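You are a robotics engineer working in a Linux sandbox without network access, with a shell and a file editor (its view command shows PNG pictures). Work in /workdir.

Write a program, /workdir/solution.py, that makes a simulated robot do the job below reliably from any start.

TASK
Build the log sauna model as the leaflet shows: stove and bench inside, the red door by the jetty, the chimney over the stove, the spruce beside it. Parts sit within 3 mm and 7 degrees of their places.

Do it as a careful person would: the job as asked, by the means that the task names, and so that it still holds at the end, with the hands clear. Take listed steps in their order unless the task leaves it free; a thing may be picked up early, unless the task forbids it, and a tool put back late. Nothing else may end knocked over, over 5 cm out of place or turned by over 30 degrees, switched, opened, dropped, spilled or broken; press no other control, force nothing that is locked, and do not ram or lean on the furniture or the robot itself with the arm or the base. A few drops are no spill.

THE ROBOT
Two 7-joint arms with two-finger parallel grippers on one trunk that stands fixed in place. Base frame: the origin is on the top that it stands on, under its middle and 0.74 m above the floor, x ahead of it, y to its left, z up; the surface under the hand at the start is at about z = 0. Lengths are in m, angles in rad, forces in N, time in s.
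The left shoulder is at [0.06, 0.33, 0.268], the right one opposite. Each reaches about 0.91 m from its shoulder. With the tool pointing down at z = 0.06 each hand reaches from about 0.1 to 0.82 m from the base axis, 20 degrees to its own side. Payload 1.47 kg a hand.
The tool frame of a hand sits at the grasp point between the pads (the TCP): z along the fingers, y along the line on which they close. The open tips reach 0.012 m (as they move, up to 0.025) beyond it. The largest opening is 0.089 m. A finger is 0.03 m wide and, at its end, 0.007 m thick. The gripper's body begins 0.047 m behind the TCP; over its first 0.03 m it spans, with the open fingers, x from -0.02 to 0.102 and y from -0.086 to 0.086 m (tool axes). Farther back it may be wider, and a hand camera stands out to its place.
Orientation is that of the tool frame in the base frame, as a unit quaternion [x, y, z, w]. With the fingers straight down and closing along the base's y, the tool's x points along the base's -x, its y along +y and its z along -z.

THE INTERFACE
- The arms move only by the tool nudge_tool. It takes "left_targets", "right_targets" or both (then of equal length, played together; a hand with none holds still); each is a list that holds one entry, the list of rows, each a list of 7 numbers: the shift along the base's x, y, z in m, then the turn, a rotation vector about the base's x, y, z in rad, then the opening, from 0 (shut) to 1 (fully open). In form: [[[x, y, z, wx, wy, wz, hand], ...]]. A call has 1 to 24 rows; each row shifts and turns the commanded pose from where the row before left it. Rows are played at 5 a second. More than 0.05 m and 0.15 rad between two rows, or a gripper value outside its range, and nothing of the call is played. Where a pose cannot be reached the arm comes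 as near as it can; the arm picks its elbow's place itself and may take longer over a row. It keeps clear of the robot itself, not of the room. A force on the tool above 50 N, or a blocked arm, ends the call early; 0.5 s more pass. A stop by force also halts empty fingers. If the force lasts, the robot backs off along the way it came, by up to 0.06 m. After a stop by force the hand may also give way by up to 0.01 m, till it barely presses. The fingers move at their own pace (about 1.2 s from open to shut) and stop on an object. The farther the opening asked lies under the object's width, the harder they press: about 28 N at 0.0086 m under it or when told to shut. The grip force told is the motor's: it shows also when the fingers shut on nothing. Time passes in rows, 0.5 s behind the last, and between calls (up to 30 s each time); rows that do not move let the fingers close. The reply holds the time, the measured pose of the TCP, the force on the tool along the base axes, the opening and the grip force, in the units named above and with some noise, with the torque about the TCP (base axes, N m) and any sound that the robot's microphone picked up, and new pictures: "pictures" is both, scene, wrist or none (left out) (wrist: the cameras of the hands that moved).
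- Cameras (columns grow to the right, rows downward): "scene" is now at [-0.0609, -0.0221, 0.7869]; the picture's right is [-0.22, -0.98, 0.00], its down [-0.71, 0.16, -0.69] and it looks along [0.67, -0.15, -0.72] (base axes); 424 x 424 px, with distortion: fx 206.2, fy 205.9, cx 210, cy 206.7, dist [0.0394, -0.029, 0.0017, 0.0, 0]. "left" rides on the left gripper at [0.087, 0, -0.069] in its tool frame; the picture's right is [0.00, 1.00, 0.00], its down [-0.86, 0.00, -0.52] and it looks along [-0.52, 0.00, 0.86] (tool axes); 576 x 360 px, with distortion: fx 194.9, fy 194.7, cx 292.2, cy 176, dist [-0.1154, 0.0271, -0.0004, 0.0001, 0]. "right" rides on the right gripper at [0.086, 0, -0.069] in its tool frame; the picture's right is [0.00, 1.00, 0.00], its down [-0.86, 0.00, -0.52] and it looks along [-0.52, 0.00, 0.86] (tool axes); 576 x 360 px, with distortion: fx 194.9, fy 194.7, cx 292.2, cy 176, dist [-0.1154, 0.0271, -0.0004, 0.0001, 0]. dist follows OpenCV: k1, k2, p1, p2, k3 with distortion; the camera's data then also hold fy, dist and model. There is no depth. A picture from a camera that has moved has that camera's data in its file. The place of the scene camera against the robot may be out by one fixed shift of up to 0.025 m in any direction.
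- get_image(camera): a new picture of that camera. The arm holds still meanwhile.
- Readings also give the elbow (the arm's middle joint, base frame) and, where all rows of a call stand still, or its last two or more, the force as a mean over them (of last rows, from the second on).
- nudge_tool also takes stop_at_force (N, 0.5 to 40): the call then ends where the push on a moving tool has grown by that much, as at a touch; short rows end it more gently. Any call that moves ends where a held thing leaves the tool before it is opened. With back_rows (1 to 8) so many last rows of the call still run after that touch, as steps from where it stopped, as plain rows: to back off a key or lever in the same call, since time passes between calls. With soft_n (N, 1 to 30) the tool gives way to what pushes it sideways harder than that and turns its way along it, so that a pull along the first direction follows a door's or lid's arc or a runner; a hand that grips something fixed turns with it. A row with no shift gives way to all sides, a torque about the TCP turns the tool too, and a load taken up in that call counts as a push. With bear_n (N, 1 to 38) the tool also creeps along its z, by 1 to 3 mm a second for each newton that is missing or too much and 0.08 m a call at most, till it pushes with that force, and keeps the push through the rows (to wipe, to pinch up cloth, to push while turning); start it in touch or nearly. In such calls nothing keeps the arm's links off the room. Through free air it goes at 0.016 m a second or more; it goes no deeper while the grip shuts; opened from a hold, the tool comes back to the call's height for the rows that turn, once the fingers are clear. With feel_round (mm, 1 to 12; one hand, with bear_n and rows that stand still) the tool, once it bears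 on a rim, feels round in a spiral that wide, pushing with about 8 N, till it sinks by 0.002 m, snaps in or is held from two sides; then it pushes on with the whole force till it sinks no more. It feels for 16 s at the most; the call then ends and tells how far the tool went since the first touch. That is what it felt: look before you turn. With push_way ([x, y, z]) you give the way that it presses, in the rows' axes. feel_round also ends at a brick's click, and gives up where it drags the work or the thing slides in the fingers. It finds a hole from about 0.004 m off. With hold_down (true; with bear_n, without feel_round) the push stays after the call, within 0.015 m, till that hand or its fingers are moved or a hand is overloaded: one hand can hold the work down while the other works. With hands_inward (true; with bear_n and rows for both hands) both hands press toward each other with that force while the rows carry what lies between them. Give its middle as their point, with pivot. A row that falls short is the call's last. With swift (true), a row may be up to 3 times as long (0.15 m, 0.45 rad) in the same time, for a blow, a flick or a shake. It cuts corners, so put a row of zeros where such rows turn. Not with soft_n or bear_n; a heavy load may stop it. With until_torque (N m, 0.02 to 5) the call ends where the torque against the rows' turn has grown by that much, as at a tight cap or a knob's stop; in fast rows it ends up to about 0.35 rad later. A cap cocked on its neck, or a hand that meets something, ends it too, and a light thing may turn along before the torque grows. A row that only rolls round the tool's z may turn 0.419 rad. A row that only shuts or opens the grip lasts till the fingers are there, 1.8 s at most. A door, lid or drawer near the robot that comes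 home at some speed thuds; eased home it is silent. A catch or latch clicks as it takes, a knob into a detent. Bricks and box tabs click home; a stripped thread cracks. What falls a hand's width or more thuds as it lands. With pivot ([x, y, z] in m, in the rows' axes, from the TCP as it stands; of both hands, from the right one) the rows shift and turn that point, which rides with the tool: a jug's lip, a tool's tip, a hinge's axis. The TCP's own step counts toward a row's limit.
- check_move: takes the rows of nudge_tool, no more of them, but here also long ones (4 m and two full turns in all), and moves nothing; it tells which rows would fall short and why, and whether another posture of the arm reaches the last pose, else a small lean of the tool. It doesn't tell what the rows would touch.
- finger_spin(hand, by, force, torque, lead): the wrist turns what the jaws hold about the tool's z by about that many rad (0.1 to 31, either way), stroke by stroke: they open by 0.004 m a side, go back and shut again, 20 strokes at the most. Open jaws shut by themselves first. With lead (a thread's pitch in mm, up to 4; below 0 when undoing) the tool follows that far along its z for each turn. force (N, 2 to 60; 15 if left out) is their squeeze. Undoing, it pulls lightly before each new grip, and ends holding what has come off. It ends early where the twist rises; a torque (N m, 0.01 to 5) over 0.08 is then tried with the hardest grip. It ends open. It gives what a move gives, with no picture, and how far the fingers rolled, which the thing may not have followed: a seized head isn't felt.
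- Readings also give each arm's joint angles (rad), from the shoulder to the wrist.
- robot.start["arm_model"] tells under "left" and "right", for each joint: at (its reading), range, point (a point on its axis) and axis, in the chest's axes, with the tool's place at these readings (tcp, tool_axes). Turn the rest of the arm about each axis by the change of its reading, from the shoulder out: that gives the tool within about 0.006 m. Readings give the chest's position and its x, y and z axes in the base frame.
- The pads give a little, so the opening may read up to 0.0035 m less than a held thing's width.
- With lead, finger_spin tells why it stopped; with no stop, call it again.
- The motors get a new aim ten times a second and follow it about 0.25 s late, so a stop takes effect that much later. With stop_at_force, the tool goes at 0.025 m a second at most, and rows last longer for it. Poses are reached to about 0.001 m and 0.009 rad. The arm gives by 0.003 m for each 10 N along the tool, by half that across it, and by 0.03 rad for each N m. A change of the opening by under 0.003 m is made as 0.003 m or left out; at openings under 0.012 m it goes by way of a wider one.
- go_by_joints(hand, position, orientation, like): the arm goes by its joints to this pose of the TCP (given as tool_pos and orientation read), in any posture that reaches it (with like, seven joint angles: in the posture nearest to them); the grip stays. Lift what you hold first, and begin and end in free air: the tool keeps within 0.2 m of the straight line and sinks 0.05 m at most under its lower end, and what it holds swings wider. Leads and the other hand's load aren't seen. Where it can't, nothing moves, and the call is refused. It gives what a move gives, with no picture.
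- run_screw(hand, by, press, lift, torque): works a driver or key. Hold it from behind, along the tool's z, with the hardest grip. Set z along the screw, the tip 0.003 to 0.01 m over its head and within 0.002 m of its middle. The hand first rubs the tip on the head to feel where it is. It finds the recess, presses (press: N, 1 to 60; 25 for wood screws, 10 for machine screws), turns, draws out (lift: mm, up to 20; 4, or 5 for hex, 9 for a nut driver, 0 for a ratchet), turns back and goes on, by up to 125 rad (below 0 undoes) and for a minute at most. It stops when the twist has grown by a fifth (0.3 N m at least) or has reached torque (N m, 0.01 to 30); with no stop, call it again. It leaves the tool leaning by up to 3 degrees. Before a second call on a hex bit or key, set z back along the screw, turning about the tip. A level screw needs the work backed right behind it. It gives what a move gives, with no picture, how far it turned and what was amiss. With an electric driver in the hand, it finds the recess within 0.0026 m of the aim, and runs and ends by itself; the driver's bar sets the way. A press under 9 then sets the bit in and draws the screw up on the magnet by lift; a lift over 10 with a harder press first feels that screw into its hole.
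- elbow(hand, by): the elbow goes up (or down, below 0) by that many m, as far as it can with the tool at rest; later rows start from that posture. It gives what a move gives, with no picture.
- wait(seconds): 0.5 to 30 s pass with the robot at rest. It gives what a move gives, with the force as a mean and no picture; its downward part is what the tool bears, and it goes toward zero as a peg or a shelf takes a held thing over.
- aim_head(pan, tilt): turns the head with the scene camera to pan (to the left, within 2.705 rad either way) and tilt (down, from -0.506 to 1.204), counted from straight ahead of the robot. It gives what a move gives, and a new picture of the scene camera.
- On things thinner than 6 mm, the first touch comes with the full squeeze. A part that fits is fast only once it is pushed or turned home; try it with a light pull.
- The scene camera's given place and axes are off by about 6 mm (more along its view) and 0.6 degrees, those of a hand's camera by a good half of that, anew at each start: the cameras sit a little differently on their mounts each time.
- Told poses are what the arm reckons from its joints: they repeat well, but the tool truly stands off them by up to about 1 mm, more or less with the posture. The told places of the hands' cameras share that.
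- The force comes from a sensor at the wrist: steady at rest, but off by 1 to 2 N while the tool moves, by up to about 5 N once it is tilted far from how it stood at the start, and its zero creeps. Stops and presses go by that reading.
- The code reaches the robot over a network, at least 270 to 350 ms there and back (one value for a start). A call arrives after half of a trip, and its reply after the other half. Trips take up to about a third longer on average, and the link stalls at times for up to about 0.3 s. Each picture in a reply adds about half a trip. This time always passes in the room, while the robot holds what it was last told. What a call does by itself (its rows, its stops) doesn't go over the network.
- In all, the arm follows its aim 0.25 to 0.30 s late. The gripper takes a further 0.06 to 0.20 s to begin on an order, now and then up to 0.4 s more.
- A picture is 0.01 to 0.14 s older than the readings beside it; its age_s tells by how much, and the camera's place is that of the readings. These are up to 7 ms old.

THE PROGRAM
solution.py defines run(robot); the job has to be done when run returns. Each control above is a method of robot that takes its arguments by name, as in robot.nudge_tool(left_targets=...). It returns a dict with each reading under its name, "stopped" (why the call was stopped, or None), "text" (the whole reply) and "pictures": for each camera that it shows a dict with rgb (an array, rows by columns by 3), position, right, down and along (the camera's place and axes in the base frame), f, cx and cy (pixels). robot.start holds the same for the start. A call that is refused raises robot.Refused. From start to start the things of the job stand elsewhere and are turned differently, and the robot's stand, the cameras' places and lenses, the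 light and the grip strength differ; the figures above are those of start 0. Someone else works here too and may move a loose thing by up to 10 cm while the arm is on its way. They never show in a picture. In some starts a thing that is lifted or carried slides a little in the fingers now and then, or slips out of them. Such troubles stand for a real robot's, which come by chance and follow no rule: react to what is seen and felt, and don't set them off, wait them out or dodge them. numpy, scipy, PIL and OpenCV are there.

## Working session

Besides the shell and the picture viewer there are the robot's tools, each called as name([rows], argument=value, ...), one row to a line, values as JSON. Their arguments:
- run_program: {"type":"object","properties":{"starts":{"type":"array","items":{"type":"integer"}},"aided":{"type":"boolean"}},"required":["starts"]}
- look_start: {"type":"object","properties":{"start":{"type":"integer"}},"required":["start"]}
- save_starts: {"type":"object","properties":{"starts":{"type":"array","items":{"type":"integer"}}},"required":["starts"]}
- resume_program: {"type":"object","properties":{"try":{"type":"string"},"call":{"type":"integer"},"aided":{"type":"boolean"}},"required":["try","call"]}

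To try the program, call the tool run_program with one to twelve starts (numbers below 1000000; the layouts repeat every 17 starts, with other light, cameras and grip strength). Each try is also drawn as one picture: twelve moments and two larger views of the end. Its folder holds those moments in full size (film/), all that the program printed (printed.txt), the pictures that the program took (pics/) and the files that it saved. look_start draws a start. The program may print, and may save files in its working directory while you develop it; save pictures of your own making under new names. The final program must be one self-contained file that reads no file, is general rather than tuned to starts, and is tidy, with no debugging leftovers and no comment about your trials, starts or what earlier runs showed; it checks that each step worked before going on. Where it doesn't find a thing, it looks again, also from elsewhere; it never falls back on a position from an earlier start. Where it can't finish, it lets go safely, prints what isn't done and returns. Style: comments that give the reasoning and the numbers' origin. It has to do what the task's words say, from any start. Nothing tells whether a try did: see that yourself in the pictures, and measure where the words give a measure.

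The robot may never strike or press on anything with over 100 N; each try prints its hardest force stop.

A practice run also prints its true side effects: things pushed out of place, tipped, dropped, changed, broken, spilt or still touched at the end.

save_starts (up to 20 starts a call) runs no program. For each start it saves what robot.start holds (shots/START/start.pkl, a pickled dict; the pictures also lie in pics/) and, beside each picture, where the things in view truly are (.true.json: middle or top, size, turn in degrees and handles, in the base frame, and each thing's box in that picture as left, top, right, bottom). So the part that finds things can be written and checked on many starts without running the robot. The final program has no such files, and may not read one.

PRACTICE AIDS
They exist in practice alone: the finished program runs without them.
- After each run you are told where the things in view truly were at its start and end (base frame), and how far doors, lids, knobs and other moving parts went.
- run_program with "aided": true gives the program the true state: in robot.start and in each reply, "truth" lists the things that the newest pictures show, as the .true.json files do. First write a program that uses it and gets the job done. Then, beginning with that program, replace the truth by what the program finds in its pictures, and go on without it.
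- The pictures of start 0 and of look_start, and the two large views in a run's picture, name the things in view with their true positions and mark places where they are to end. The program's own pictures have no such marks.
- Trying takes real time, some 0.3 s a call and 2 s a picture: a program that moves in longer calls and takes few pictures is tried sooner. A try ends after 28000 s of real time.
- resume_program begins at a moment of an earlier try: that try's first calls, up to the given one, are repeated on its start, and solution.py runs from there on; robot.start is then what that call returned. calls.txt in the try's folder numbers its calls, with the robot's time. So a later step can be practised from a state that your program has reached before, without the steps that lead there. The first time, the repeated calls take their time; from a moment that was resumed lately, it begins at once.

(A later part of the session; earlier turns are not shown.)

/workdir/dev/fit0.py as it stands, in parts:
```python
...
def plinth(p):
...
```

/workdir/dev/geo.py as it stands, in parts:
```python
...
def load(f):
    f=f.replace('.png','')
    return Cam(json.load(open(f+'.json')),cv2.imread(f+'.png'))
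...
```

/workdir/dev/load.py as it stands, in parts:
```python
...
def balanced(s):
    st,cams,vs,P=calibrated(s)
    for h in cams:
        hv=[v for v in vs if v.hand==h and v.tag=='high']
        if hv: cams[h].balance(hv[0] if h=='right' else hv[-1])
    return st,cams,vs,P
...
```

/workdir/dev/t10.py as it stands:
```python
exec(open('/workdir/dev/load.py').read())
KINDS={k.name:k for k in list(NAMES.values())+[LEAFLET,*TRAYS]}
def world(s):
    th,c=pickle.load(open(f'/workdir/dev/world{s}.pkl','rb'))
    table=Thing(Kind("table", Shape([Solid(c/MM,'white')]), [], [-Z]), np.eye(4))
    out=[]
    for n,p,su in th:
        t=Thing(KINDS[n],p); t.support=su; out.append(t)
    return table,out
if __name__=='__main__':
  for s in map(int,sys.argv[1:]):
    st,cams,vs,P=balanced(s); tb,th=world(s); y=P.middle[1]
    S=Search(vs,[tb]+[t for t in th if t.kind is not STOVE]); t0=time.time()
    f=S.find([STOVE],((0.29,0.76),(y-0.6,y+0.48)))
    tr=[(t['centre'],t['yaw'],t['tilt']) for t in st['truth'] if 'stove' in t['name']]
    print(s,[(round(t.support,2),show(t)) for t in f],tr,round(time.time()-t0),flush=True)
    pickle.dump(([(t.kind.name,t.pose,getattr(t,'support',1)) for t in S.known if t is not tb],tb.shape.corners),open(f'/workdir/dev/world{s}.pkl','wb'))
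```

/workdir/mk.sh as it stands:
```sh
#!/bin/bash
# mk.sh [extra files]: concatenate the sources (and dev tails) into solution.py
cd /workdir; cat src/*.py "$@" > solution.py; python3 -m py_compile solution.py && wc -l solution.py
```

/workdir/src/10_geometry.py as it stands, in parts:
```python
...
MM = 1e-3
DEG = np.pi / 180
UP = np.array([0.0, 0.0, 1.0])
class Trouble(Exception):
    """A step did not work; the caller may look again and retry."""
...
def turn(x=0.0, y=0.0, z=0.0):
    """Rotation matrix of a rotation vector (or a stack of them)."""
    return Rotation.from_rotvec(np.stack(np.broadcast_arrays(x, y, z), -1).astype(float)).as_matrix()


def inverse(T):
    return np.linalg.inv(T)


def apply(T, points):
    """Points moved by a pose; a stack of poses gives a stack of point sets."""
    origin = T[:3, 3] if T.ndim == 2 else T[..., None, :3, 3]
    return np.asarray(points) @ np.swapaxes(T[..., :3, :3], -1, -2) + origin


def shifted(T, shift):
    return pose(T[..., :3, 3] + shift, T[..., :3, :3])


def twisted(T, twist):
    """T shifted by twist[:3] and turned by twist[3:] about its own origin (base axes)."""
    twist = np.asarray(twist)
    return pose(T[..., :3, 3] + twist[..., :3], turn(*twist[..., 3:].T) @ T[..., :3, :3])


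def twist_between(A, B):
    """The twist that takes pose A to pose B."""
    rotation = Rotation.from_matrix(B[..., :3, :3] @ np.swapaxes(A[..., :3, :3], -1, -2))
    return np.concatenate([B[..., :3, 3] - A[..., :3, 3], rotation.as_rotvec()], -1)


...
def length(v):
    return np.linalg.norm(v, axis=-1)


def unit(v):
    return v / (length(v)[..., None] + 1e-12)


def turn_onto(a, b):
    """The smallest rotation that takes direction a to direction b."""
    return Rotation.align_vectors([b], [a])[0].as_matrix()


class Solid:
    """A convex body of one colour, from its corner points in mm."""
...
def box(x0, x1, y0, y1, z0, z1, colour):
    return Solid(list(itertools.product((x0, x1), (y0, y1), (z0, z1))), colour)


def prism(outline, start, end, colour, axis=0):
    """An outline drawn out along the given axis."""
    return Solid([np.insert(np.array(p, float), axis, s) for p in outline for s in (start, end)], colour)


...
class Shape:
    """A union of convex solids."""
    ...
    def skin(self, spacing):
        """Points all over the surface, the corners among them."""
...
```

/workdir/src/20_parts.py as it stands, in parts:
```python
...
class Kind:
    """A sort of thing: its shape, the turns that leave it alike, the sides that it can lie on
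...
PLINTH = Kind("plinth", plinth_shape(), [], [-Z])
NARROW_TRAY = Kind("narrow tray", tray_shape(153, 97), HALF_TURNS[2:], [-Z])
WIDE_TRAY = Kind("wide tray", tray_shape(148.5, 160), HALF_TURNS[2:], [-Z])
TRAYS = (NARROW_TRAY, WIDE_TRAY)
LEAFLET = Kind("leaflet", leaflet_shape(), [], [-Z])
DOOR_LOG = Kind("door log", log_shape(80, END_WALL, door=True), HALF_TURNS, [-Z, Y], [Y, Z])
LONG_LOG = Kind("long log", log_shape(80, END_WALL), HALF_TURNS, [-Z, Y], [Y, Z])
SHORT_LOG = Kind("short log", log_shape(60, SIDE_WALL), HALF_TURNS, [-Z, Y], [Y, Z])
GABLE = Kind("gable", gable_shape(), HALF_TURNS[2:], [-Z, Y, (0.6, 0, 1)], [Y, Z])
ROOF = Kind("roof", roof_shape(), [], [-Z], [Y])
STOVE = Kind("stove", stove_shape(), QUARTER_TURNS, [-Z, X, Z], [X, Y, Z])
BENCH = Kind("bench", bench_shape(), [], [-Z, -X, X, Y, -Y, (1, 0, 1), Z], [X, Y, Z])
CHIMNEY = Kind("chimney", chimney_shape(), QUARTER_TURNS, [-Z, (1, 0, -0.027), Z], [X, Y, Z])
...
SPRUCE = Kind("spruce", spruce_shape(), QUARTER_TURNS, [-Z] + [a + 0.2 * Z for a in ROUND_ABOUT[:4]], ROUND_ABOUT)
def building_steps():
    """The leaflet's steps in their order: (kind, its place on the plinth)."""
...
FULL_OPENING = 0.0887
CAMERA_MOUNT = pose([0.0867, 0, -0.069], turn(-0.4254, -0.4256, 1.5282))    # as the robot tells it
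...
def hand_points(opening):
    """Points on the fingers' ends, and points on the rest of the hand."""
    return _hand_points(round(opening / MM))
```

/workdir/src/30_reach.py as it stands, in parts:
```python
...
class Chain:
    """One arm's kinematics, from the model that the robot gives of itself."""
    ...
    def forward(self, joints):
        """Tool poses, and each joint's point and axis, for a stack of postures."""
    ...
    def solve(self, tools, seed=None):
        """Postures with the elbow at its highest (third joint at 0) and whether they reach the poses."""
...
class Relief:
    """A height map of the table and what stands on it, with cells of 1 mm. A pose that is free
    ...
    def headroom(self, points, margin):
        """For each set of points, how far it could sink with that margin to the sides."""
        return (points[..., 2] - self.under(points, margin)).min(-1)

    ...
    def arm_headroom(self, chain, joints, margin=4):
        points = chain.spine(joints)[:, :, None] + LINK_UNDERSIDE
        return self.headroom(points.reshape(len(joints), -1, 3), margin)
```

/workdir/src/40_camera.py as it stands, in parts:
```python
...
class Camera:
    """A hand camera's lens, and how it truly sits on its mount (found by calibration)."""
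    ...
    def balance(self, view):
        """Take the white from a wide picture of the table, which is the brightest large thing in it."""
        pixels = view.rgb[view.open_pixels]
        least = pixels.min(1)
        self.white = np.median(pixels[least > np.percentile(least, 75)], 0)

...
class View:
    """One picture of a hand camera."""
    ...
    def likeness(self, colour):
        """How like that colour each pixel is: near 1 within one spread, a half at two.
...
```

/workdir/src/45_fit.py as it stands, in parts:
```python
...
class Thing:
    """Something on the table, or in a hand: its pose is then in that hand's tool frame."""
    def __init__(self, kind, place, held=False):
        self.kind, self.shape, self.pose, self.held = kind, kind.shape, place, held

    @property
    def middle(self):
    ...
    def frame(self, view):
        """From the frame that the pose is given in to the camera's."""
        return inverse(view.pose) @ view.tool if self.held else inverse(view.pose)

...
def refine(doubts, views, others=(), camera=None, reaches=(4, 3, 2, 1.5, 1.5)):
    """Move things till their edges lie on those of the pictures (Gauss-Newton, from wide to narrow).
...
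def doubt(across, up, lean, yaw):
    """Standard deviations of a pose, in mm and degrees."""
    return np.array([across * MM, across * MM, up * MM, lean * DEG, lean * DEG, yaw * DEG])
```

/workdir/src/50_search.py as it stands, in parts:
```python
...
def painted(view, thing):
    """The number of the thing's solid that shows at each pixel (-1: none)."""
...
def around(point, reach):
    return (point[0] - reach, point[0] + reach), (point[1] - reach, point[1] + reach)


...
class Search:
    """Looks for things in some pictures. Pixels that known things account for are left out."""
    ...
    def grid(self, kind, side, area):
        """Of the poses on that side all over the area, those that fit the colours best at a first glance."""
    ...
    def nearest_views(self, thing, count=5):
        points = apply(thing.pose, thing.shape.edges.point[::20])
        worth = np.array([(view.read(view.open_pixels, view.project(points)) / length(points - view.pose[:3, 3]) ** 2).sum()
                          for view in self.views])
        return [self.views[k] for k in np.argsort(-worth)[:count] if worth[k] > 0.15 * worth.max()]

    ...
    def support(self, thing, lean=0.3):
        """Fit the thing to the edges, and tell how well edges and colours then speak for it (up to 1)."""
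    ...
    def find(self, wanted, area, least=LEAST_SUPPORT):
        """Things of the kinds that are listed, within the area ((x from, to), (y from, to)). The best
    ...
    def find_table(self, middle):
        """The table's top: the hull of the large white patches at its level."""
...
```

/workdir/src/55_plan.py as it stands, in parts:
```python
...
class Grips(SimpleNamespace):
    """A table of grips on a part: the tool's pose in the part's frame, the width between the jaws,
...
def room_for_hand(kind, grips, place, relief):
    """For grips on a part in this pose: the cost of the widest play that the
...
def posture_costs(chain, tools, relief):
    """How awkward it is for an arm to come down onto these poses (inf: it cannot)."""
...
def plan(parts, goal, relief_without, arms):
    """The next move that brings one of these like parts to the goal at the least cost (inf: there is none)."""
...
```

```bash
cd /workdir; cat > src/60_arm.py <<'EOF'
# ---------------------------------------------------------------------------
# Moving an arm
# ---------------------------------------------------------------------------

TRAVEL_HEIGHT = 0.085   # above the tallest loose part, wherever someone may have put it


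def hand_pose(position, yaw, pitch=0.0):
    """Fingers down and the camera on the side of yaw; pitch tilts the fingers toward that side."""
    return pose(position, turn(z=yaw) @ turn(y=-np.asarray(pitch)) @ np.diag([1.0, -1, -1]))


class Arm:
    def __init__(self, robot, side):
        self.robot, self.side = robot, side
        self.chain = Chain(robot.start, side)
        self.camera = Camera(robot.start["pictures"][side])
        self.offset = np.zeros(6)       # from the told tool pose to the one that the last picture implies
        self.asked_opening = FULL_OPENING
        self.load = None                # the Thing in the fingers; its pose is then in the tool's frame
        self.parked = self.calibrated = False
        self.read(robot.start)

    def read(self, reply):
        self.told = pose(reply[self.side + "_tool_pos"],
                         Rotation.from_quat(reply[self.side + "_orientation"]).as_matrix())
        self.joints = np.array(reply[self.side + "_joint angles"])
        self.opening = reply[self.side + "_opening"]
        self.force = np.array(reply[self.side + "_force"])

    @property
    def pose(self):
        return twisted(self.told, self.offset)

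    @property
    def reluctance(self):
        """The cost of waking this arm: the other one has to be parked for it."""
        return 1.5 * self.parked + 1.5 * (not self.calibrated)

    def call(self, control, **arguments):
        try:
            reply = getattr(self.robot, control)(**arguments)
        except self.robot.Refused as refusal:
            raise Trouble(f"the robot refused a move: {refusal}") from refusal
        self.read(reply)
        return reply

    def play(self, twists, **options):
        rows = [[*map(float, twist), min(1.0, self.asked_opening / FULL_OPENING)] for twist in twists]
        return self.call("nudge_tool", **{self.side + "_targets": [rows]}, **options)

    def slide(self, goal, step=0.025, touch=None):
        """Go in a straight line. With touch (N) stop where the tool meets something, and tell if it did."""
        twist = twist_between(self.pose, goal)
        count = int(max(length(twist[:3]) / step, length(twist[3:]) / 0.1)) + 1
        # A last row at rest lets the arm catch up with its aim before it is read.
        rows = [twist / count] * count + [np.zeros(6)]
        for first in range(0, len(rows), 24):
            stopped = self.play(rows[first:first + 24], **({"stop_at_force": touch} if touch else {}))["stopped"]
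            if stopped and not touch:
                raise Trouble(stopped)
            if stopped:
                return True
        return False

    def rise(self, height):
        self.slide(shifted(self.pose, height * UP), 0.01 if height < 0.06 else 0.025)

    def approach(self, goal, way, stops, touch):
        """Come to the goal from that way, setting the course right at each of these distances from it,
        for the arm misses by up to a millimetre. Tell how far short a touch ended it (0: none did)."""
        for distance in (*stops, 0):
            if self.slide(shifted(goal, distance * way), 5 * MM, touch):
                return (self.pose - goal)[:3, 3] @ way
        return 0.0

    def open_to(self, opening):
        opening = float(np.clip(opening, 0, FULL_OPENING))
        if opening != self.asked_opening:
            self.asked_opening = opening
            self.play([np.zeros(6)])

    def look(self):
        picture = self.play([np.zeros(6)], pictures="wrist")["pictures"][self.side]
        view = View(self.camera, picture, self.opening)
        self.offset = twist_between(self.told, view.tool)
        return view

    def outline(self):
        """Points on the hand and on what it holds, in the tool's frame."""
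        points = np.vstack(hand_points(self.opening))
        return np.vstack([points, apply(self.load.pose, self.load.shape.skin(8 * MM))]) if self.load else points

    def travel(self, goal, relief):
        """Go by the joints, on the lowest way that is clear: it may begin with a rise and end with a descent."""
        for level in np.arange(TRAVEL_HEIGHT + 0.025, 0.45, 0.025):
            ends = np.array([self.pose, goal])
            rises = np.maximum(level - ends[:, 2, 3], 0)
            ends[:, 2, 3] += rises
            joints, reaches = self.chain.solve(ends)
            # The arm may stand in another posture than the planned ones, but rises much as they would.
            joints[0] = self.joints + (joints[0] - self.chain.solve(self.pose[None])[0][0])
            way = np.linspace(*joints, 40)
            links, hand = relief.arm_headroom(self.chain, way), apply(self.chain.forward(way)[0], self.outline())
            # 20 mm all round, since the robot's own path and goal posture differ a little from these.
            if (reaches[1] and links.min() > min(links[0], links[-1], 0) - 5 * MM
                    and relief.headroom(hand, 20).min() > 20 * MM and hand[..., 2].min() > TRAVEL_HEIGHT):
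                break
        else:
            raise Trouble("no clear way for the arm")
        self.parked = False
        if rises[0]:
            self.rise(rises[0])
        stopped = self.call("go_by_joints", hand=self.side, position=ends[1, :3, 3].tolist(), like=joints[1].tolist(),
                            orientation=Rotation.from_matrix(ends[1, :3, :3]).as_quat().tolist())["stopped"]
        if stopped:
            raise Trouble(stopped)
        if rises[1] and self.slide(goal, touch=8):
            raise Trouble("the hand met something on its way down")

    def park(self, relief):
        """Stand high up and far out to the arm's own side."""
        if not self.parked:
            side = np.sign(self.chain.shoulder[1])
            self.travel(hand_pose([0.3, 0.72 * side, 0.35], side), relief)
            self.parked = True


EOF
cat > src/70_workshop.py <<'EOF'
# ---------------------------------------------------------------------------
# What lies where, and the looking that keeps this true
# ---------------------------------------------------------------------------

KIT = [kind for kind, _ in building_steps()]
LOGS = (DOOR_LOG, LONG_LOG)         # alike but for the red patch
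MOVED_AT_MOST = 0.13                # someone may move a thing by 0.1 m
SURE_SUPPORT = 0.4                  # true poses get more than this in close pictures


def obstacle(solid):
    return Thing(Kind("obstacle", Shape([solid]), [], [-Z]), np.eye(4))


def redness(log, views):
    """From 1 where the pictures show a door's patch on the log to -1 where they show wood there."""
    door, votes = Thing(DOOR_LOG, log.pose), [0.0] * 5
    for view in views:
        patch = np.isin(painted(view, door), np.flatnonzero(door.shape.colours == "red")) & view.open_pixels
        votes.extend((view.likeness("red") - view.likeness("wood"))[patch])
    return np.mean(votes)


class Workshop:
    def __init__(self, robot):
        self.arms = self.right, self.left = Arm(robot, "right"), Arm(robot, "left")
        self.plinth = None
        self.fixtures = []      # the table, the leaflet and the trays
        self.loose = []
        self.built = []         # these have .seat, their pose on the plinth
        # Till it has been seen: a leaflet anywhere in front of the robot, and parts all over the table.
        self.unseen = [obstacle(prism([(160, 0), (160, 265), (195, 265), (350, 0)], -750, 450, "white", axis=1)),
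                       obstacle(box(300, 800, -1100, 900, 0, 90, "white"))]

    @property
    def things(self):
        return self.fixtures + [self.plinth] * (self.plinth is not None) + self.built + self.loose

    def relief(self, *without):
        return Relief([thing for thing in self.things + self.unseen if thing not in without], floor=-0.02)

    def search(self, views, *without):
        """A search in these pictures that knows all the other things that they may show."""
        return Search(views, [thing for thing in self.things if thing not in without and any(
            length(thing.middle - view.pose[:3, 3]) < thing.shape.radius + 0.4 for view in views)])

    def go(self, arm, goal):
        """Take an arm to a pose, with the other one out of its way."""
        relief = self.relief()
        for other in self.arms:
            if other is not arm:
                other.park(relief)
        arm.travel(goal, relief)

    def look_down(self, arm, x, y, z, pitch):
        """A wide picture from about there, or from as near to it as the arm gets with ease."""
        way = np.array([x, y]) - arm.chain.shoulder[:2]
        way *= min(1, 0.68 / length(way))
        arm.open_to(FULL_OPENING)
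        self.go(arm, hand_pose([*(arm.chain.shoulder[:2] + way), z], np.arctan2(way[1], way[0]) / 2, pitch))
        view = arm.look()
        if arm.camera.white is None:
            arm.camera.balance(view)
        return view

    def look_at(self, point, distance, earlier=(), arm=None):
        """A picture of a point from about that far beyond the fingers, from another side than the earlier ones."""
        relief, choices = self.relief(), []
        yaw, lean, extra = (grid.ravel() for grid in np.meshgrid(np.arange(16) * np.pi / 8, (0, 0.3, 0.6, 0.9),
                                                                 (0, 0.03, 0.06, 0.1, 0.16, 0.25)))
        for viewer in [arm] if arm else self.arms:
            outward = unit((point - viewer.chain.shoulder) * [1, 1, 0])
            tools = (pose(point, turn(*np.outer(np.cross(outward, UP), lean))) @ hand_pose(np.zeros(3), yaw)
                     @ pose(np.outer(distance + extra, -Z) - 0.025 * X))
            eyes = (tools @ CAMERA_MOUNT)[:, :3, 3]
            costs = posture_costs(viewer.chain, tools, relief) + extra / 0.04 + viewer.reluctance
            for view in earlier:
                costs += 6 * np.exp(-(length(unit(eyes - point) - unit(view.pose[:3, 3] - point)) / 0.5) ** 2)
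            sight = np.linspace(eyes, point + 0.04 * unit(eyes - point), 30, axis=1)
            costs[relief.headroom(sight, 4) < 0] += 5
            costs[relief.headroom(apply(tools, np.vstack(hand_points(FULL_OPENING))), 12) < 0.025] = np.inf
            choices.append((costs.min(), viewer, tools[costs.argmin()]))
        cost, arm, tool = min(choices, key=lambda choice: choice[0])
        if np.isinf(cost):
            raise Trouble("no place to look from")
        if len(choices) > 1:
            self.calibrate(arm)
        arm.open_to(FULL_OPENING)
        self.go(arm, tool)
        return arm.look()

    def calibrate(self, arm):
        """Find how the camera sits on the hand, from pictures of the plinth taken from three sides.
        That the plinth lies flat on the table fixes the rest."""
        if arm.calibrated:
            return
        if arm.camera.white is None:
            self.look_down(arm, 0.52, 0.45 * arm.chain.shoulder[1], 0.33, 0.15)
        views = []
        for _ in range(3):
            views.append(self.look_at(self.plinth.middle, 0.13, views, arm))
        for reaches in ((12, 10, 8, 6, 4), (4, 3, 3, 2, 2, 1.5, 1.5)):
            agreed = refine({self.plinth: doubt(10, 0.001, 0.01, 3)}, views, self.things, arm.camera, reaches)
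        self.carry_along()
        arm.calibrated = agreed[self.plinth] > 0.5
        if not arm.calibrated:
            arm.camera.correction = np.eye(4)
            self.find_plinth()
            raise Trouble("the plinth was not where it had been seen")

    def carry_along(self):
        """What is built goes where the plinth goes."""
        for part in self.built:
            part.pose = self.plinth.pose @ part.seat

    def find_plinth(self):
        views = []
        for arm, y in ((self.right, -0.15), (self.right, -0.42), (self.right, -0.7), (self.left, 0.15), (self.left, 0.45)):
            views.append(self.look_down(arm, 0.52, y, 0.33, 0.15))
            found = Search(views).find([PLINTH], ((0.35, 0.7), (-0.8, 0.6)), 0.3) if len(views) > 1 else []
            if found:
                self.plinth = found[0]
                self.carry_along()
                return
        raise Trouble("the plinth is not to be seen")

    def sweep(self, shift=0.0):
        """Overlapping pictures of the work area, which reaches 0.6 m to each side of the plinth."""
        views = []
        for k, y in enumerate(self.plinth.middle[1] + shift + np.arange(-0.5, 0.45, 0.115)):
            arm = self.right if y < 0.17 else self.left
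            self.calibrate(arm)
            # In turn straight down on the far row, and back toward the leaflet's foot.
            views.append(self.look_down(arm, *((0.45, y, 0.19, 0.0) if (k + (shift != 0)) % 2 else (0.56, y, 0.21, 0.4))))
        return views

    def survey(self):
        """Find the plinth, then the large things, then the parts."""
        self.find_plinth()
        views, y = self.sweep(), self.plinth.middle[1]
        search = Search(views, [self.plinth])
        table = search.find_table(self.plinth.middle)
        leaflet = search.find([LEAFLET], ((0.15, 0.35), (y - 0.25, y + 0.25)))
        trays = search.find([NARROW_TRAY], ((0.42, 0.65), (y, y + 0.45))) + search.find([WIDE_TRAY], ((0.42, 0.65), (y - 0.5, y)))
        self.fixtures = [table] + leaflet + trays
        # Other things stand beyond the work area.
        self.unseen = self.unseen[:not leaflet] + [obstacle(box(100, 850, y / MM + 560, 1000, 0, 150, "white"))]
        self.find_missing(views, self.work_area)

    @property
    def work_area(self):
        y = self.plinth.middle[1]
        return (0.27, 0.77), (y - 0.6, y + 0.5)

    def missing(self):
        """The kinds of the parts whose places are not known; all logs for the side walls count as long ones."""
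        kinds = [LONG_LOG if kind in LOGS else kind for kind in KIT]
        for part in self.loose + self.built + [arm.load for arm in self.arms if arm.load]:
            kinds.remove(LONG_LOG if part.kind in LOGS else part.kind)
        return kinds

    def find_missing(self, views, area):
        search = self.search(views)
        # Large things first: a piece of a long log looks like a short one, and the roof's shadow like the stove.
        for group, least in (([ROOF], LEAST_SUPPORT), ([LONG_LOG], 0.5), ([LONG_LOG, GABLE, SHORT_LOG, BENCH], LEAST_SUPPORT),
                             ([SPRUCE], LEAST_SUPPORT), ([CHIMNEY], LEAST_SUPPORT), ([STOVE], LEAST_SUPPORT)):
            for part in search.find([kind for kind in self.missing() if kind in group], area, least):
                self.loose.append(part)
                part.redness = redness(part, search.nearest_views(part)) if part.kind in LOGS else None
        self.tell_doors()

    def tell_doors(self):
        """The reddest of the loose logs are the door's."""
        doors = KIT.count(DOOR_LOG) - sum(part.kind is DOOR_LOG for part in self.built)
        for log in sorted((part for part in self.loose if part.kind in LOGS), key=lambda log: -log.redness):
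            log.kind = DOOR_LOG if doors > 0 and log.redness > -0.3 else LONG_LOG
            doors -= log.kind is DOOR_LOG

    def confirm(self, part, views):
        """Fit a loose part to close pictures, and tell whether they bear it out."""
        if part.kind in LOGS:
            part.redness = redness(part, views)
            self.tell_doors()
        before = part.pose
        part.support = self.search(views, part).support(part)
        if part.support < SURE_SUPPORT:
            part.pose = before
        return part.support >= SURE_SUPPORT

    def examine(self, part, views=()):
        """Settle a doubtful part by close pictures from three sides. If it is not there, look round about."""
        views, middle = list(views), part.middle
        while len(views) < 3:
            views.append(self.look_at(middle, 0.06 + 0.4 * part.shape.radius, views))
        self.loose.remove(part)
        self.find_near(part.kind, middle, views)

    def find_near(self, kind, point, views):
        for reach, least in ((0.025, SURE_SUPPORT - 0.1), (MOVED_AT_MOST, SURE_SUPPORT - 0.15)):
            if reach == MOVED_AT_MOST:
                for _ in range(2):
                    views = views + [self.look_at(point, 0.15, views[-1:])]
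            found = self.search(views).find([kind], around(point, reach), least)
            if found:
                break
        for part in found:
            self.loose.append(part)
            part.examined = reach < MOVED_AT_MOST
            part.redness = redness(part, views) if kind in LOGS else None
        self.tell_doors()

    def take_stock(self):
        """Look again, also from elsewhere, till every part is known beyond doubt."""
        for shift in (0.06, -0.03, 0.03, None):
            for _ in range(2):
                for part in [part for part in self.loose if part.support < GOOD_SUPPORT and not part.examined]:
                    self.examine(part)
            if not self.missing() or shift is None:
                return
            self.find_missing(self.sweep(shift), self.work_area)


EOF
python3 - <<'EOF'
p='/workdir/src/45_fit.py'
s=open(p).read()
s=s.replace('''        self.kind, self.shape, self.pose, self.held = kind, kind.shape, place, held

''','''        self.kind, self.pose, self.held = kind, place, held
        self.support, self.examined = 0.0, False    # how well pictures speak for it; whether close ones did
        self.redness = 0.0

    @property
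    def shape(self):
        return self.kind.shape

''')
open(p,'w').write(s)
EOF
cat > src/80_job.py <<'EOF'
# ---------------------------------------------------------------------------
# Building
# ---------------------------------------------------------------------------

class Builder(Workshop):
    def hover(self, arm, tool):
        """Go to a pose over this one, with the hand and its load 20 mm above all that stands near."""
        room = self.relief().headroom(apply(tool, arm.outline()), 8)
        self.go(arm, shifted(tool, max(HOVER, 0.02 - room) * UP))

    def take(self, move):
        arm, part, grip = move.arm, move.part, move.grip
        kind, planned = part.kind, part.pose @ move.frame
        part.pose = planned
        arm.open_to(FULL_OPENING)
        self.hover(arm, planned @ grip.tool)
        view = arm.look()
        if not self.confirm(part, [view]):
            self.examine(part, [view])
            raise Trouble(f"the {kind.name} was not where it had been seen")
        (cost,), (play,) = room_for_hand(kind, grip[None], part.pose, self.relief(part))
        if part.kind is not kind or np.isinf(cost):
            raise Trouble(f"the {kind.name} needs another grip")
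        arm.open_to(grip.width + 2 * play)
        if arm.approach(part.pose @ grip.tool, UP, (0.03, 0.015), touch=4) > 1.5 * MM:
            arm.rise(HOVER)
            self.examine(part)
            raise Trouble(f"the fingers met something on their way to the {kind.name}")
        arm.open_to(0)
        # The pads give, so the opening may read up to 3.5 mm short.
        if not -4 * MM < arm.opening - grip.width < 2 * MM:
            arm.open_to(grip.width + 2 * play)
            arm.rise(HOVER)
            self.examine(part)
            raise Trouble(f"the fingers did not close on the {kind.name} as they should")
        view = arm.look()
        self.loose.remove(part)
        arm.load = part
        part.pose, part.held, part.width = squared_up(inverse(arm.pose) @ part.pose, grip), True, grip.width
        refine({part: np.array([MM, 0.3 * MM, 0.3 * MM, 0.5 * DEG, 0.5 * DEG, 0.5 * DEG])}, [view], reaches=(2, 2, 1.5, 1.5))
        arm.rise(HOVER)

    def see_load(self, arm, view):
        """Find how the part sits in the fingers by now."""
        part = arm.load
        if arm.opening < part.width - 5 * MM:
            raise Trouble(f"the {part.kind.name} has slipped out of the fingers")
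        steady = np.array([0.2 * MM] * 3 + [0.3 * DEG] * 3)
        before = part.pose
        agreed = refine({part: steady}, [view], reaches=(1.5, 1.5))[part]
        slid = Thing(part.kind, before, held=True)
        # Between flat pads it can only slide along them and turn about the line of closing.
        agreed_slid = refine({slid: steady * [25, 1, 25, 1, 25, 1]}, [view], reaches=(8, 6, 4, 3, 2, 1.5, 1.5))[slid]
        print("   load", round(agreed, 2), round(agreed_slid, 2), (twist_between(before, part.pose) * 1000).round(1), (twist_between(before, slid.pose) * 1000).round(1))
        if agreed_slid > agreed + 0.08:
            part.pose = slid.pose

    def see_plinth(self, view):
        before = self.plinth.pose
        loads = [arm.load for arm in self.arms if arm.load]
        agreed = refine({self.plinth: doubt(3, 0.001, 0.01, 1)}, [view], self.things + loads)[self.plinth]
        print("   plinth", round(agreed, 2), (twist_between(before, self.plinth.pose) * 1000).round(1))
        if agreed < 0.45:
            self.plinth.pose = before
            raise Trouble("the plinth has been moved")
        self.carry_along()

    def put(self, arm, place, final):
        part = arm.load
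        seat = inverse(self.plinth.pose) @ place
        self.hover(arm, place @ inverse(part.pose))
        view = arm.look()
        self.see_load(arm, view)
        if final:
            self.see_plinth(view)
            place = self.plinth.pose @ seat
        grip = Grips(tool=inverse(part.pose)[None], width=np.array([part.width]))
        (cost,), (play,) = room_for_hand(part.kind, grip, place, self.relief())
        if np.isinf(cost):
            raise Trouble(f"no room for the fingers as they hold the {part.kind.name} now")
        tool = place @ grip.tool[0]
        short = arm.approach(shifted(tool, -1.5 * MM * UP), UP, (0.025, 0.02, 0.016), touch=4) - 1.5 * MM
        print("   short", round(short * 1000, 1), (twist_between(tool, arm.pose) * 1000).round(1), arm.force)
        if short > 1.5 * MM:
            arm.look()
            arm.call("nudge_tool", **{arm.side + "_targets": [[[0] * 7] * 4]}, bear_n=8, feel_round=3, push_way=[0, 0, -1])
            print("   felt", (twist_between(tool, arm.pose) * 1000).round(1), arm.force)
        part.pose, part.held, arm.load = arm.pose @ part.pose, False, None
        arm.open_to(part.width + 2 * play)
        arm.rise(HOVER)
        arm.open_to(FULL_OPENING)
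        view = arm.look()
        agreed = refine({part: doubt(2, 0.5, 1, 3)}, [view], self.things)[part]
        print("   put", round(agreed, 2), (twist_between(place, part.pose) * 1000).round(1))
        if final:
            part.seat = inverse(self.plinth.pose) @ part.pose
            self.built.append(part)
        else:
            self.loose.append(part)

    def advance(self, kind, seat):
        """Make the next move toward having a part of that kind in its seat."""
        self.take_stock()
        parts = [part for part in self.loose if part.kind is kind]
        if not parts:
            raise Trouble(f"no {kind.name} is to be seen")
        move = plan(parts, self.plinth.pose @ seat, self.relief, self.arms)
        if np.isinf(move.cost):
            raise Trouble(f"no way to take the {kind.name} to its place")
        if not move.arm.calibrated:
            return self.calibrate(move.arm)
        self.take(move)
        self.put(move.arm, move.place, move.final)

    def build(self):
        for arm in self.arms:
            arm.rise(max(0.34 - arm.pose[2, 3], 0))
        self.survey()
        for count, (kind, seat) in enumerate(building_steps()):
            for _ in range(6):
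                if len(self.built) == count:
                    try:
                        self.advance(kind, seat)
                    except Trouble as trouble:
                        print(trouble)
                        if any(arm.load for arm in self.arms):
                            return
            if len(self.built) == count:
                return


def squared_up(place, grip):
    """A part's pose in the tool once the jaws have shut: they centre it and turn it to lie flat on them."""
    turned = turn_onto(place[:3, :3] @ grip.tool[:3, 1], Y) @ place[:3, :3]
    pinched = apply(place, grip.tool[:3, 3]) * [1, 0, 1]
    return pose(pinched - turned @ grip.tool[:3, 3], turned)


def run(robot):
    Builder(robot).build()
EOF
cat > dev/tail.py <<'EOF'


# ---- dev tail ----
import pickle, time, traceback, sys
np.set_printoptions(precision=3, suppress=True, linewidth=170)
def show(t): return f"{t.kind.name} {np.round(t.middle*1000).astype(int).tolist()} yaw {np.arctan2(t.pose[1,0],t.pose[0,0])/DEG:.0f} tilt {np.arccos(np.clip(t.pose[2,2],-1,1))/DEG:.0f} s{t.support:.2f}"
DEV = SimpleNamespace(calls=0, t0=time.time(), job=None, looks=0, reply=None, out=open('log.txt', 'w', buffering=1))
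_print = print
def print(*a):
    _print(f"[{DEV.calls} {time.time()-DEV.t0:.0f}s]", *a, file=DEV.out)
    if not str(a[0]).startswith(' '): _print(*a)
def _wrap(cls, name, before=None, after=None):
    old = getattr(cls, name)
    def new(self, *a, **k):
        if before: before(self, *a, **k)
        r = old(self, *a, **k)
        if after: after(self, r, *a, **k)
        return r
    setattr(cls, name, new)
def _state(j):
    f = lambda t: dict(vars(t), kind=t.kind.name, corners=t.shape.corners if t.kind.name in ('table', 'obstacle') else None)
    return dict(plinth=j.plinth and f(j.plinth), **{n: [f(t) for t in getattr(j, n)] for n in ('fixtures', 'loose', 'built', 'unseen')},
                arms=[dict({k: v for k, v in vars(a).items() if k not in ('robot', 'chain', 'camera', 'load')}, load=a.load and f(a.load), correction=a.camera.correction, white=a.camera.white) for a in j.arms])
def _called(arm, r, control, **k):
    DEV.calls += 1; DEV.reply = r
    if r['stopped']: print('     stopped:', r['stopped'][:150])
def _looked(arm, view):
    r = DEV.reply; DEV.looks += 1
    pickle.dump(dict(call=DEV.calls, side=arm.side, pic=r['pictures'][arm.side], opening=arm.opening, truth=r.get('truth'), state=_state(DEV.job), by=sys._getframe(2).f_code.co_name), open(f'look{DEV.calls:04d}.pkl', 'wb'))
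_wrap(Arm, 'call', after=_called); _wrap(Arm, 'look', after=_looked)
def _checkpoint(j, kind, seat):
    pickle.dump(_state(j), open(f'state{DEV.calls:04d}.pkl', 'wb')); print(' == step', len(j.built), kind.name)
_wrap(Builder, 'advance', before=_checkpoint)
_wrap(Builder, 'survey', after=lambda j, r: [print('  ', show(t), round(t.redness or 0, 2)) for t in j.things])
_wrap(Builder, 'find_near', after=lambda j, r, kind, *a: print('   find_near', kind.name, '->', show(j.loose[-1]) if j.loose and j.loose[-1].kind in (LOGS if kind in LOGS else [kind]) else None))
_wrap(Builder, 'calibrate', before=lambda j, a: setattr(DEV, 'cal', a.calibrated), after=lambda j, r, a: DEV.cal or print('   calibrated', a.side, twist_between(np.eye(4), a.camera.correction) * 1000))
def _conf(j, part, views): DEV.before = part.pose
_wrap(Builder, 'confirm', before=_conf, after=lambda j, r, part, views: print('   confirm', show(part), (twist_between(DEV.before, part.pose) * 1000).round(1), round(part.redness or 0, 2)))
_wrap(Builder, 'take', before=lambda j, m: print('   take', m.arm.side, show(m.part), f'cost {m.cost:.1f} final {m.final} handover {bool(m.handover)} slant', [round(np.arccos(np.clip(-(p @ m.grip.tool)[2, 2], -1, 1)) / DEG) for p in (m.part.pose @ m.frame, m.place)], 'grip', (m.grip.tool[:3, 3] * 1000).round(), 'w', round(m.grip.width * 1000)))
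def _restore(j, d):
    kinds = {k.name: k for k in globals().values() if isinstance(k, Kind)}
    def f(x):
        k = kinds.get(x['kind']) or Kind(x['kind'], Shape([Solid(x['corners'] / MM, 'white')]), [], [-Z])
        t = Thing(k, x['pose']); vars(t).update({a: b for a, b in x.items() if a not in ('kind', 'corners')}); return t
    j.plinth = d['plinth'] and f(d['plinth'])
    for n in ('fixtures', 'loose', 'built', 'unseen'): setattr(j, n, [f(x) for x in d[n]])
    for a, x in zip(j.arms, d['arms']):
        vars(a).update({k: v for k, v in x.items() if k not in ('load', 'correction', 'white')})
        a.load = x['load'] and f(x['load']); a.camera.correction, a.camera.white = x['correction'], x['white']
def run(robot):
    import os
    try:
        if robot.start['clock'] > 0:
            d, n = open('/workdir/dev/resume.txt').read().split(); DEV.calls = int(n)
            start = pickle.load(open(f'/workdir/runs/{d}/start.pkl', 'rb')); pickle.dump(start, open('start.pkl', 'wb'))
            robot.start = start; DEV.job = j = Builder(robot)
            _restore(j, pickle.load(open(f'/workdir/runs/{d}/state{int(n):04d}.pkl', 'rb')))
            j.resume()
        else:
            pickle.dump(robot.start, open('start.pkl', 'wb')); DEV.job = j = Builder(robot)
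            j.build()
    except Exception:
        print(traceback.format_exc())
    print('end: built', len(DEV.job.built), f'{time.time()-DEV.t0:.0f}s cpu {time.process_time():.0f}s')
EOF
./mk.sh dev/tail.py
cat > dev/t11.py <<'EOF'
__name__='x'
exec(open('/workdir/dev/t10.py').read())
class R: pass
for s in map(int,sys.argv[1:]):
    st,cams,vs,P=balanced(s); tb,th=world(s); r=R(); r.start=st
    j=Builder(r); j.fixtures=[tb]+[t for t in th if t.kind in (LEAFLET,*TRAYS)]; j.plinth=th[0]; j.loose=[t for t in th if t.kind.is_part]; j.unseen=[]
    j.right.calibrated=True; j.left.parked=True
    for t in j.loose:
        if t.kind is LONG_LOG: t.redness=redness(t,Search(vs).nearest_views(t))
    j.tell_doors(); print('--',s,sorted(round(float(t.redness),2) for t in j.loose if t.kind in LOGS))
    for kind,seat in building_steps():
      for _ in range(4):
        parts=[t for t in j.loose if t.kind is kind]; t0=time.time()
        if not parts: print('none',kind.name); break
        m=plan(parts,j.plinth.pose@seat,j.relief,j.arms)
        if np.isinf(m.cost): print('\n  NO PLAN',kind.name,[show(p) for p in parts],f'{time.time()-t0:.0f}s'); m.part=parts[0]; m.final=True; m.place=j.plinth.pose@seat
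        else:
            sl=[round(np.arccos(np.clip(-(p@m.grip.tool)[2,2],-1,1))/DEG) for p in (m.part.pose@m.frame,m.place)]
            print(f"{kind.name[:5]}:{m.arm.side[0]}{'H' if m.handover else ''}{'' if m.final else '*'} {m.cost:.1f} {sl[0]}/{sl[1]} {time.time()-t0:.0f}s;",end=' ',flush=True)
        m.part.pose=m.place
        if m.final: j.loose.remove(m.part); j.built.append(m.part); break
    print()
EOF
export OMP_NUM_THREADS=1 OPENBLAS_NUM_THREADS=1; python3 dev/t11.py 17 20 > v/a.txt 2>&1 & python3 dev/t11.py 29 > v/b.txt 2>&1; wait; cat v/a.txt v/b.txt
```

```text
1858 solution.py
-- 17 [-0.68, -0.66, -0.53, 0.53, 0.54, 0.66]
bench:r 1.7 0/0 1s; stove:r 1.6 0/0 1s; door :r 1.6 0/0 1s; long :r 1.7 1/0 1s; short:r 5.3 15/15 1s; short:r 4.2 15/15 1s; door :r 1.4 0/0 1s; long :r 1.9 15/15 1s; short:r 1.3 0/0 1s; short:r 1.3 0/0 1s; door :r 3.1 15/15 1s; long :r 1.4 0/0 1s; gable:r 0.9 0/0 1s; gable:r 1.0 0/0 0s; roof:r 1.7 4/0 1s; spruc:l* 24.7 42/60 15s; spruc:r 3.7 0/0 1s; chimn:r 3.4 0/0 1s; 
-- 20 [-0.66, -0.61, -0.54, 0.48, 0.49, 0.57]
bench:r 1.7 0/0 0s; stove:r 5.4 45/45 1s; door :r 1.6 0/0 0s; long :r 1.7 0/0 1s; short:r 5.0 15/15 1s; short:r 4.2 15/15 1s; door :r 1.4 0/0 1s; long :r 1.9 15/15 1s; short:r 1.3 0/0 1s; short:r 1.3 0/0 1s; door :r 2.9 15/15 1s; long :r 1.4 0/0 1s; gable:r 0.9 0/0 1s; gable:r 1.0 0/0 1s; roof:r 1.7 4/0 0s; spruc:r 3.7 2/0 1s; chimn:r 3.4 0/0 1s; 
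-- 29 [-0.63, -0.62, -0.54, 0.45, 0.57, 0.62]
bench:r 2.6 15/15 1s; 
  NO PLAN stove ['stove [712, -896, 10] yaw 64 tilt 90'] 2s
door :r 2.1 0/0 1s; long :r 1.4 0/0 1s; short:r 5.0 15/15 1s; short:r 4.2 15/15 1s; door :r 1.4 0/0 0s; long :r 1.4 0/0 1s; short:r 1.3 0/0 1s; 
  NO PLAN short log ['short log [712, -727, 6] yaw 76 tilt 90'] 1s
door :r 1.4 1/0 1s; long :r 1.4 0/0 1s; gable:r 0.9 0/0 1s; gable:rH 38.2 30/90 1s; roof:r 1.7 5/0 1s; spruc:r 3.9 0/0 2s; chimn:r 3.7 15/15 1s; 
```

```bash
cd /workdir; python3 - <<'EOF'
p='/workdir/src/80_job.py'
s=open(p).read()
s=s.replace('''        for arm in self.arms:
            arm.rise(max(0.34 - arm.pose[2, 3], 0))
        self.survey()
''','''        if not self.fixtures:
            self.survey()
''')
open(p,'w').write(s)
p='/workdir/src/70_workshop.py'
s=open(p).read()
s=s.replace('''then the parts."""
''','''then the parts."""
        for arm in self.arms:
            arm.rise(max(0.34 - arm.pose[2, 3], 0))
''')
open(p,'w').write(s)
EOF
sed -i 's/j.resume()/j.build()/' dev/tail.py; ./mk.sh dev/tail.py
```

```text
1859 solution.py
```

run_program(starts=[0,3], aided=true)

```text
start 0: the program ran to its end; ended at 1037 s after 461 calls; force stops 0; side effects: sauna spruce is still touched; picture: runs/011_start0/film.png
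truly, at the start (base frame, m): sauna plinth middle [0.486, -0.16, 0.015], turned 87.0 degrees; model stove middle [0.671, -0.539, 0.027], turned -178.0 degrees; model sauna bench middle [0.621, -0.489, 0.025], turned 103.0 degrees; door log middle [0.67, 0.085, 0.019], turned 90.0 degrees; long log middle [0.626, 0.085, 0.019], turned 90.0 degrees; short log middle [0.648, -0.331, 0.019], turned -83.0 degrees; short log middle [0.601, -0.376, 0.019], turned 91.0 degrees; door log middle [0.582, 0.085, 0.019], turned 90.0 degrees; long log middle [0.538, 0.085, 0.019], turned 90.0 degrees; short log middle [0.555, -0.377, 0.019], turned 91.0 degrees; short log middle [0.509, -0.378, 0.019], turned 91.0 degrees; door log middle [0.494, 0.085, 0.019], turned 90.0 degrees; long log middle [0.45, 0.085, 0.019], turned 90.0 degrees; model gable middle [0.463, -0.379, 0.03], turned 91.0 degrees; model gable middle [0.417, -0.38, 0.03], turned 91.0 degrees; model roof middle [0.39, -0.57, 0.035], turned 88.0 degrees
truly, at the end (base frame, m): sauna plinth middle [0.486, -0.16, 0.015], turned 87.0 degrees; door log middle [0.509, -0.185, 0.071], turned 87.0 degrees; long log middle [0.425, -0.18, 0.051], turned -93.0 degrees; short log middle [0.471, -0.121, 0.061], turned -3.0 degrees; short log middle [0.471, -0.12, 0.041], turned 177.0 degrees; door log middle [0.509, -0.185, 0.051], turned 87.0 degrees; long log middle [0.425, -0.18, 0.071], turned 87.0 degrees; door log middle [0.509, -0.183, 0.031], turned 87.0 degrees; long log middle [0.425, -0.178, 0.031], turned 87.0 degrees; model gable middle [0.471, -0.12, 0.092], turned -4.0 degrees; model roof middle [0.467, -0.181, 0.101], turned 87.0 degrees; model chimney middle [0.39, 0.02, 0.03], turned 87.0 degrees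; model spruce middle [0.369, 0.255, 0.211], turned 29.0 degrees; log board middle [0.535, 0.085, 0.005], turned 90.0 degrees; junior t-shirt middle [0.31, 0.561, 0.039], its own corners (two of the hem, then the upper outer ends) [[0.315, 0.642, 0.006], [0.333, 0.566, 0.005], [0.212, 0.545, 0.005], [0.383, 0.622, 0.007]], the middle of its top edge [0.257, 0.469, 0.006], 17% lying open; shirt tub middle [0.3, 0.57, 0.045], turned 180.0 degrees
the fingers did not close on the bench as they should
the robot refused a move: it found no way there; nothing moved
end: built 15 1394s cpu 122s

start 3: the program ran to its end; ended at 2288 s after 871 calls; force stops 0; side effects: none; picture: runs/011_start3/film.png
truly, at the start (base frame, m): sauna plinth middle [0.536, -0.151, 0.015], turned 3.0 degrees; model stove middle [0.73, -0.578, 0.011], turned -168.0 degrees; model sauna bench middle [0.644, -0.525, 0.025], turned 91.0 degrees; door log middle [0.657, 0.088, 0.019], turned 94.0 degrees; long log middle [0.613, 0.085, 0.019], turned 94.0 degrees; short log middle [0.675, -0.434, 0.019], turned 109.0 degrees; short log middle [0.61, -0.377, 0.019], turned 91.0 degrees; door log middle [0.569, 0.082, 0.019], turned 94.0 degrees; long log middle [0.525, 0.078, 0.019], turned 94.0 degrees; short log middle [0.564, -0.377, 0.019], turned 91.0 degrees; short log middle [0.518, -0.377, 0.019], turned 91.0 degrees; door log middle [0.481, 0.075, 0.019], turned 94.0 degrees; long log middle [0.437, 0.072, 0.019], turned 94.0 degrees; model gable middle [0.472, -0.378, 0.03], turned 91.0 degrees; model gable middle [0.426, -0.378, 0.03], turned 91.0 degrees; model roof middle [0.432, -0.61, 0.035], turned -175.0 degrees
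truly, at the end (base frame, m): sauna plinth middle [0.536, -0.151, 0.015], turned 3.0 degrees; model stove middle [0.73, -0.578, 0.011], turned -168.0 degrees; model sauna bench middle [0.48, -0.137, 0.029], turned 3.0 degrees; door log middle [0.657, 0.088, 0.019], turned 94.0 degrees; long log middle [0.613, 0.085, 0.019], turned 94.0 degrees; short log middle [0.675, -0.434, 0.019], turned 109.0 degrees; short log middle [0.61, -0.377, 0.019], turned 91.0 degrees; door log middle [0.569, 0.082, 0.019], turned 94.0 degrees; long log middle [0.525, 0.078, 0.019], turned 94.0 degrees; short log middle [0.564, -0.377, 0.019], turned 91.0 degrees; short log middle [0.518, -0.377, 0.019], turned 91.0 degrees; door log middle [0.481, 0.075, 0.019], turned 94.0 degrees; long log middle [0.437, 0.072, 0.019], turned 94.0 degrees; model gable middle [0.472, -0.378, 0.03], turned 91.0 degrees; model gable middle [0.426, -0.378, 0.03], turned 91.0 degrees; model roof middle [0.432, -0.61, 0.035], turned -175.0 degrees
no stove is to be seen
no stove is to be seen
no stove is to be seen
no stove is to be seen
no stove is to be seen
no stove is to be seen
end: built 1 2433s cpu 348s
```

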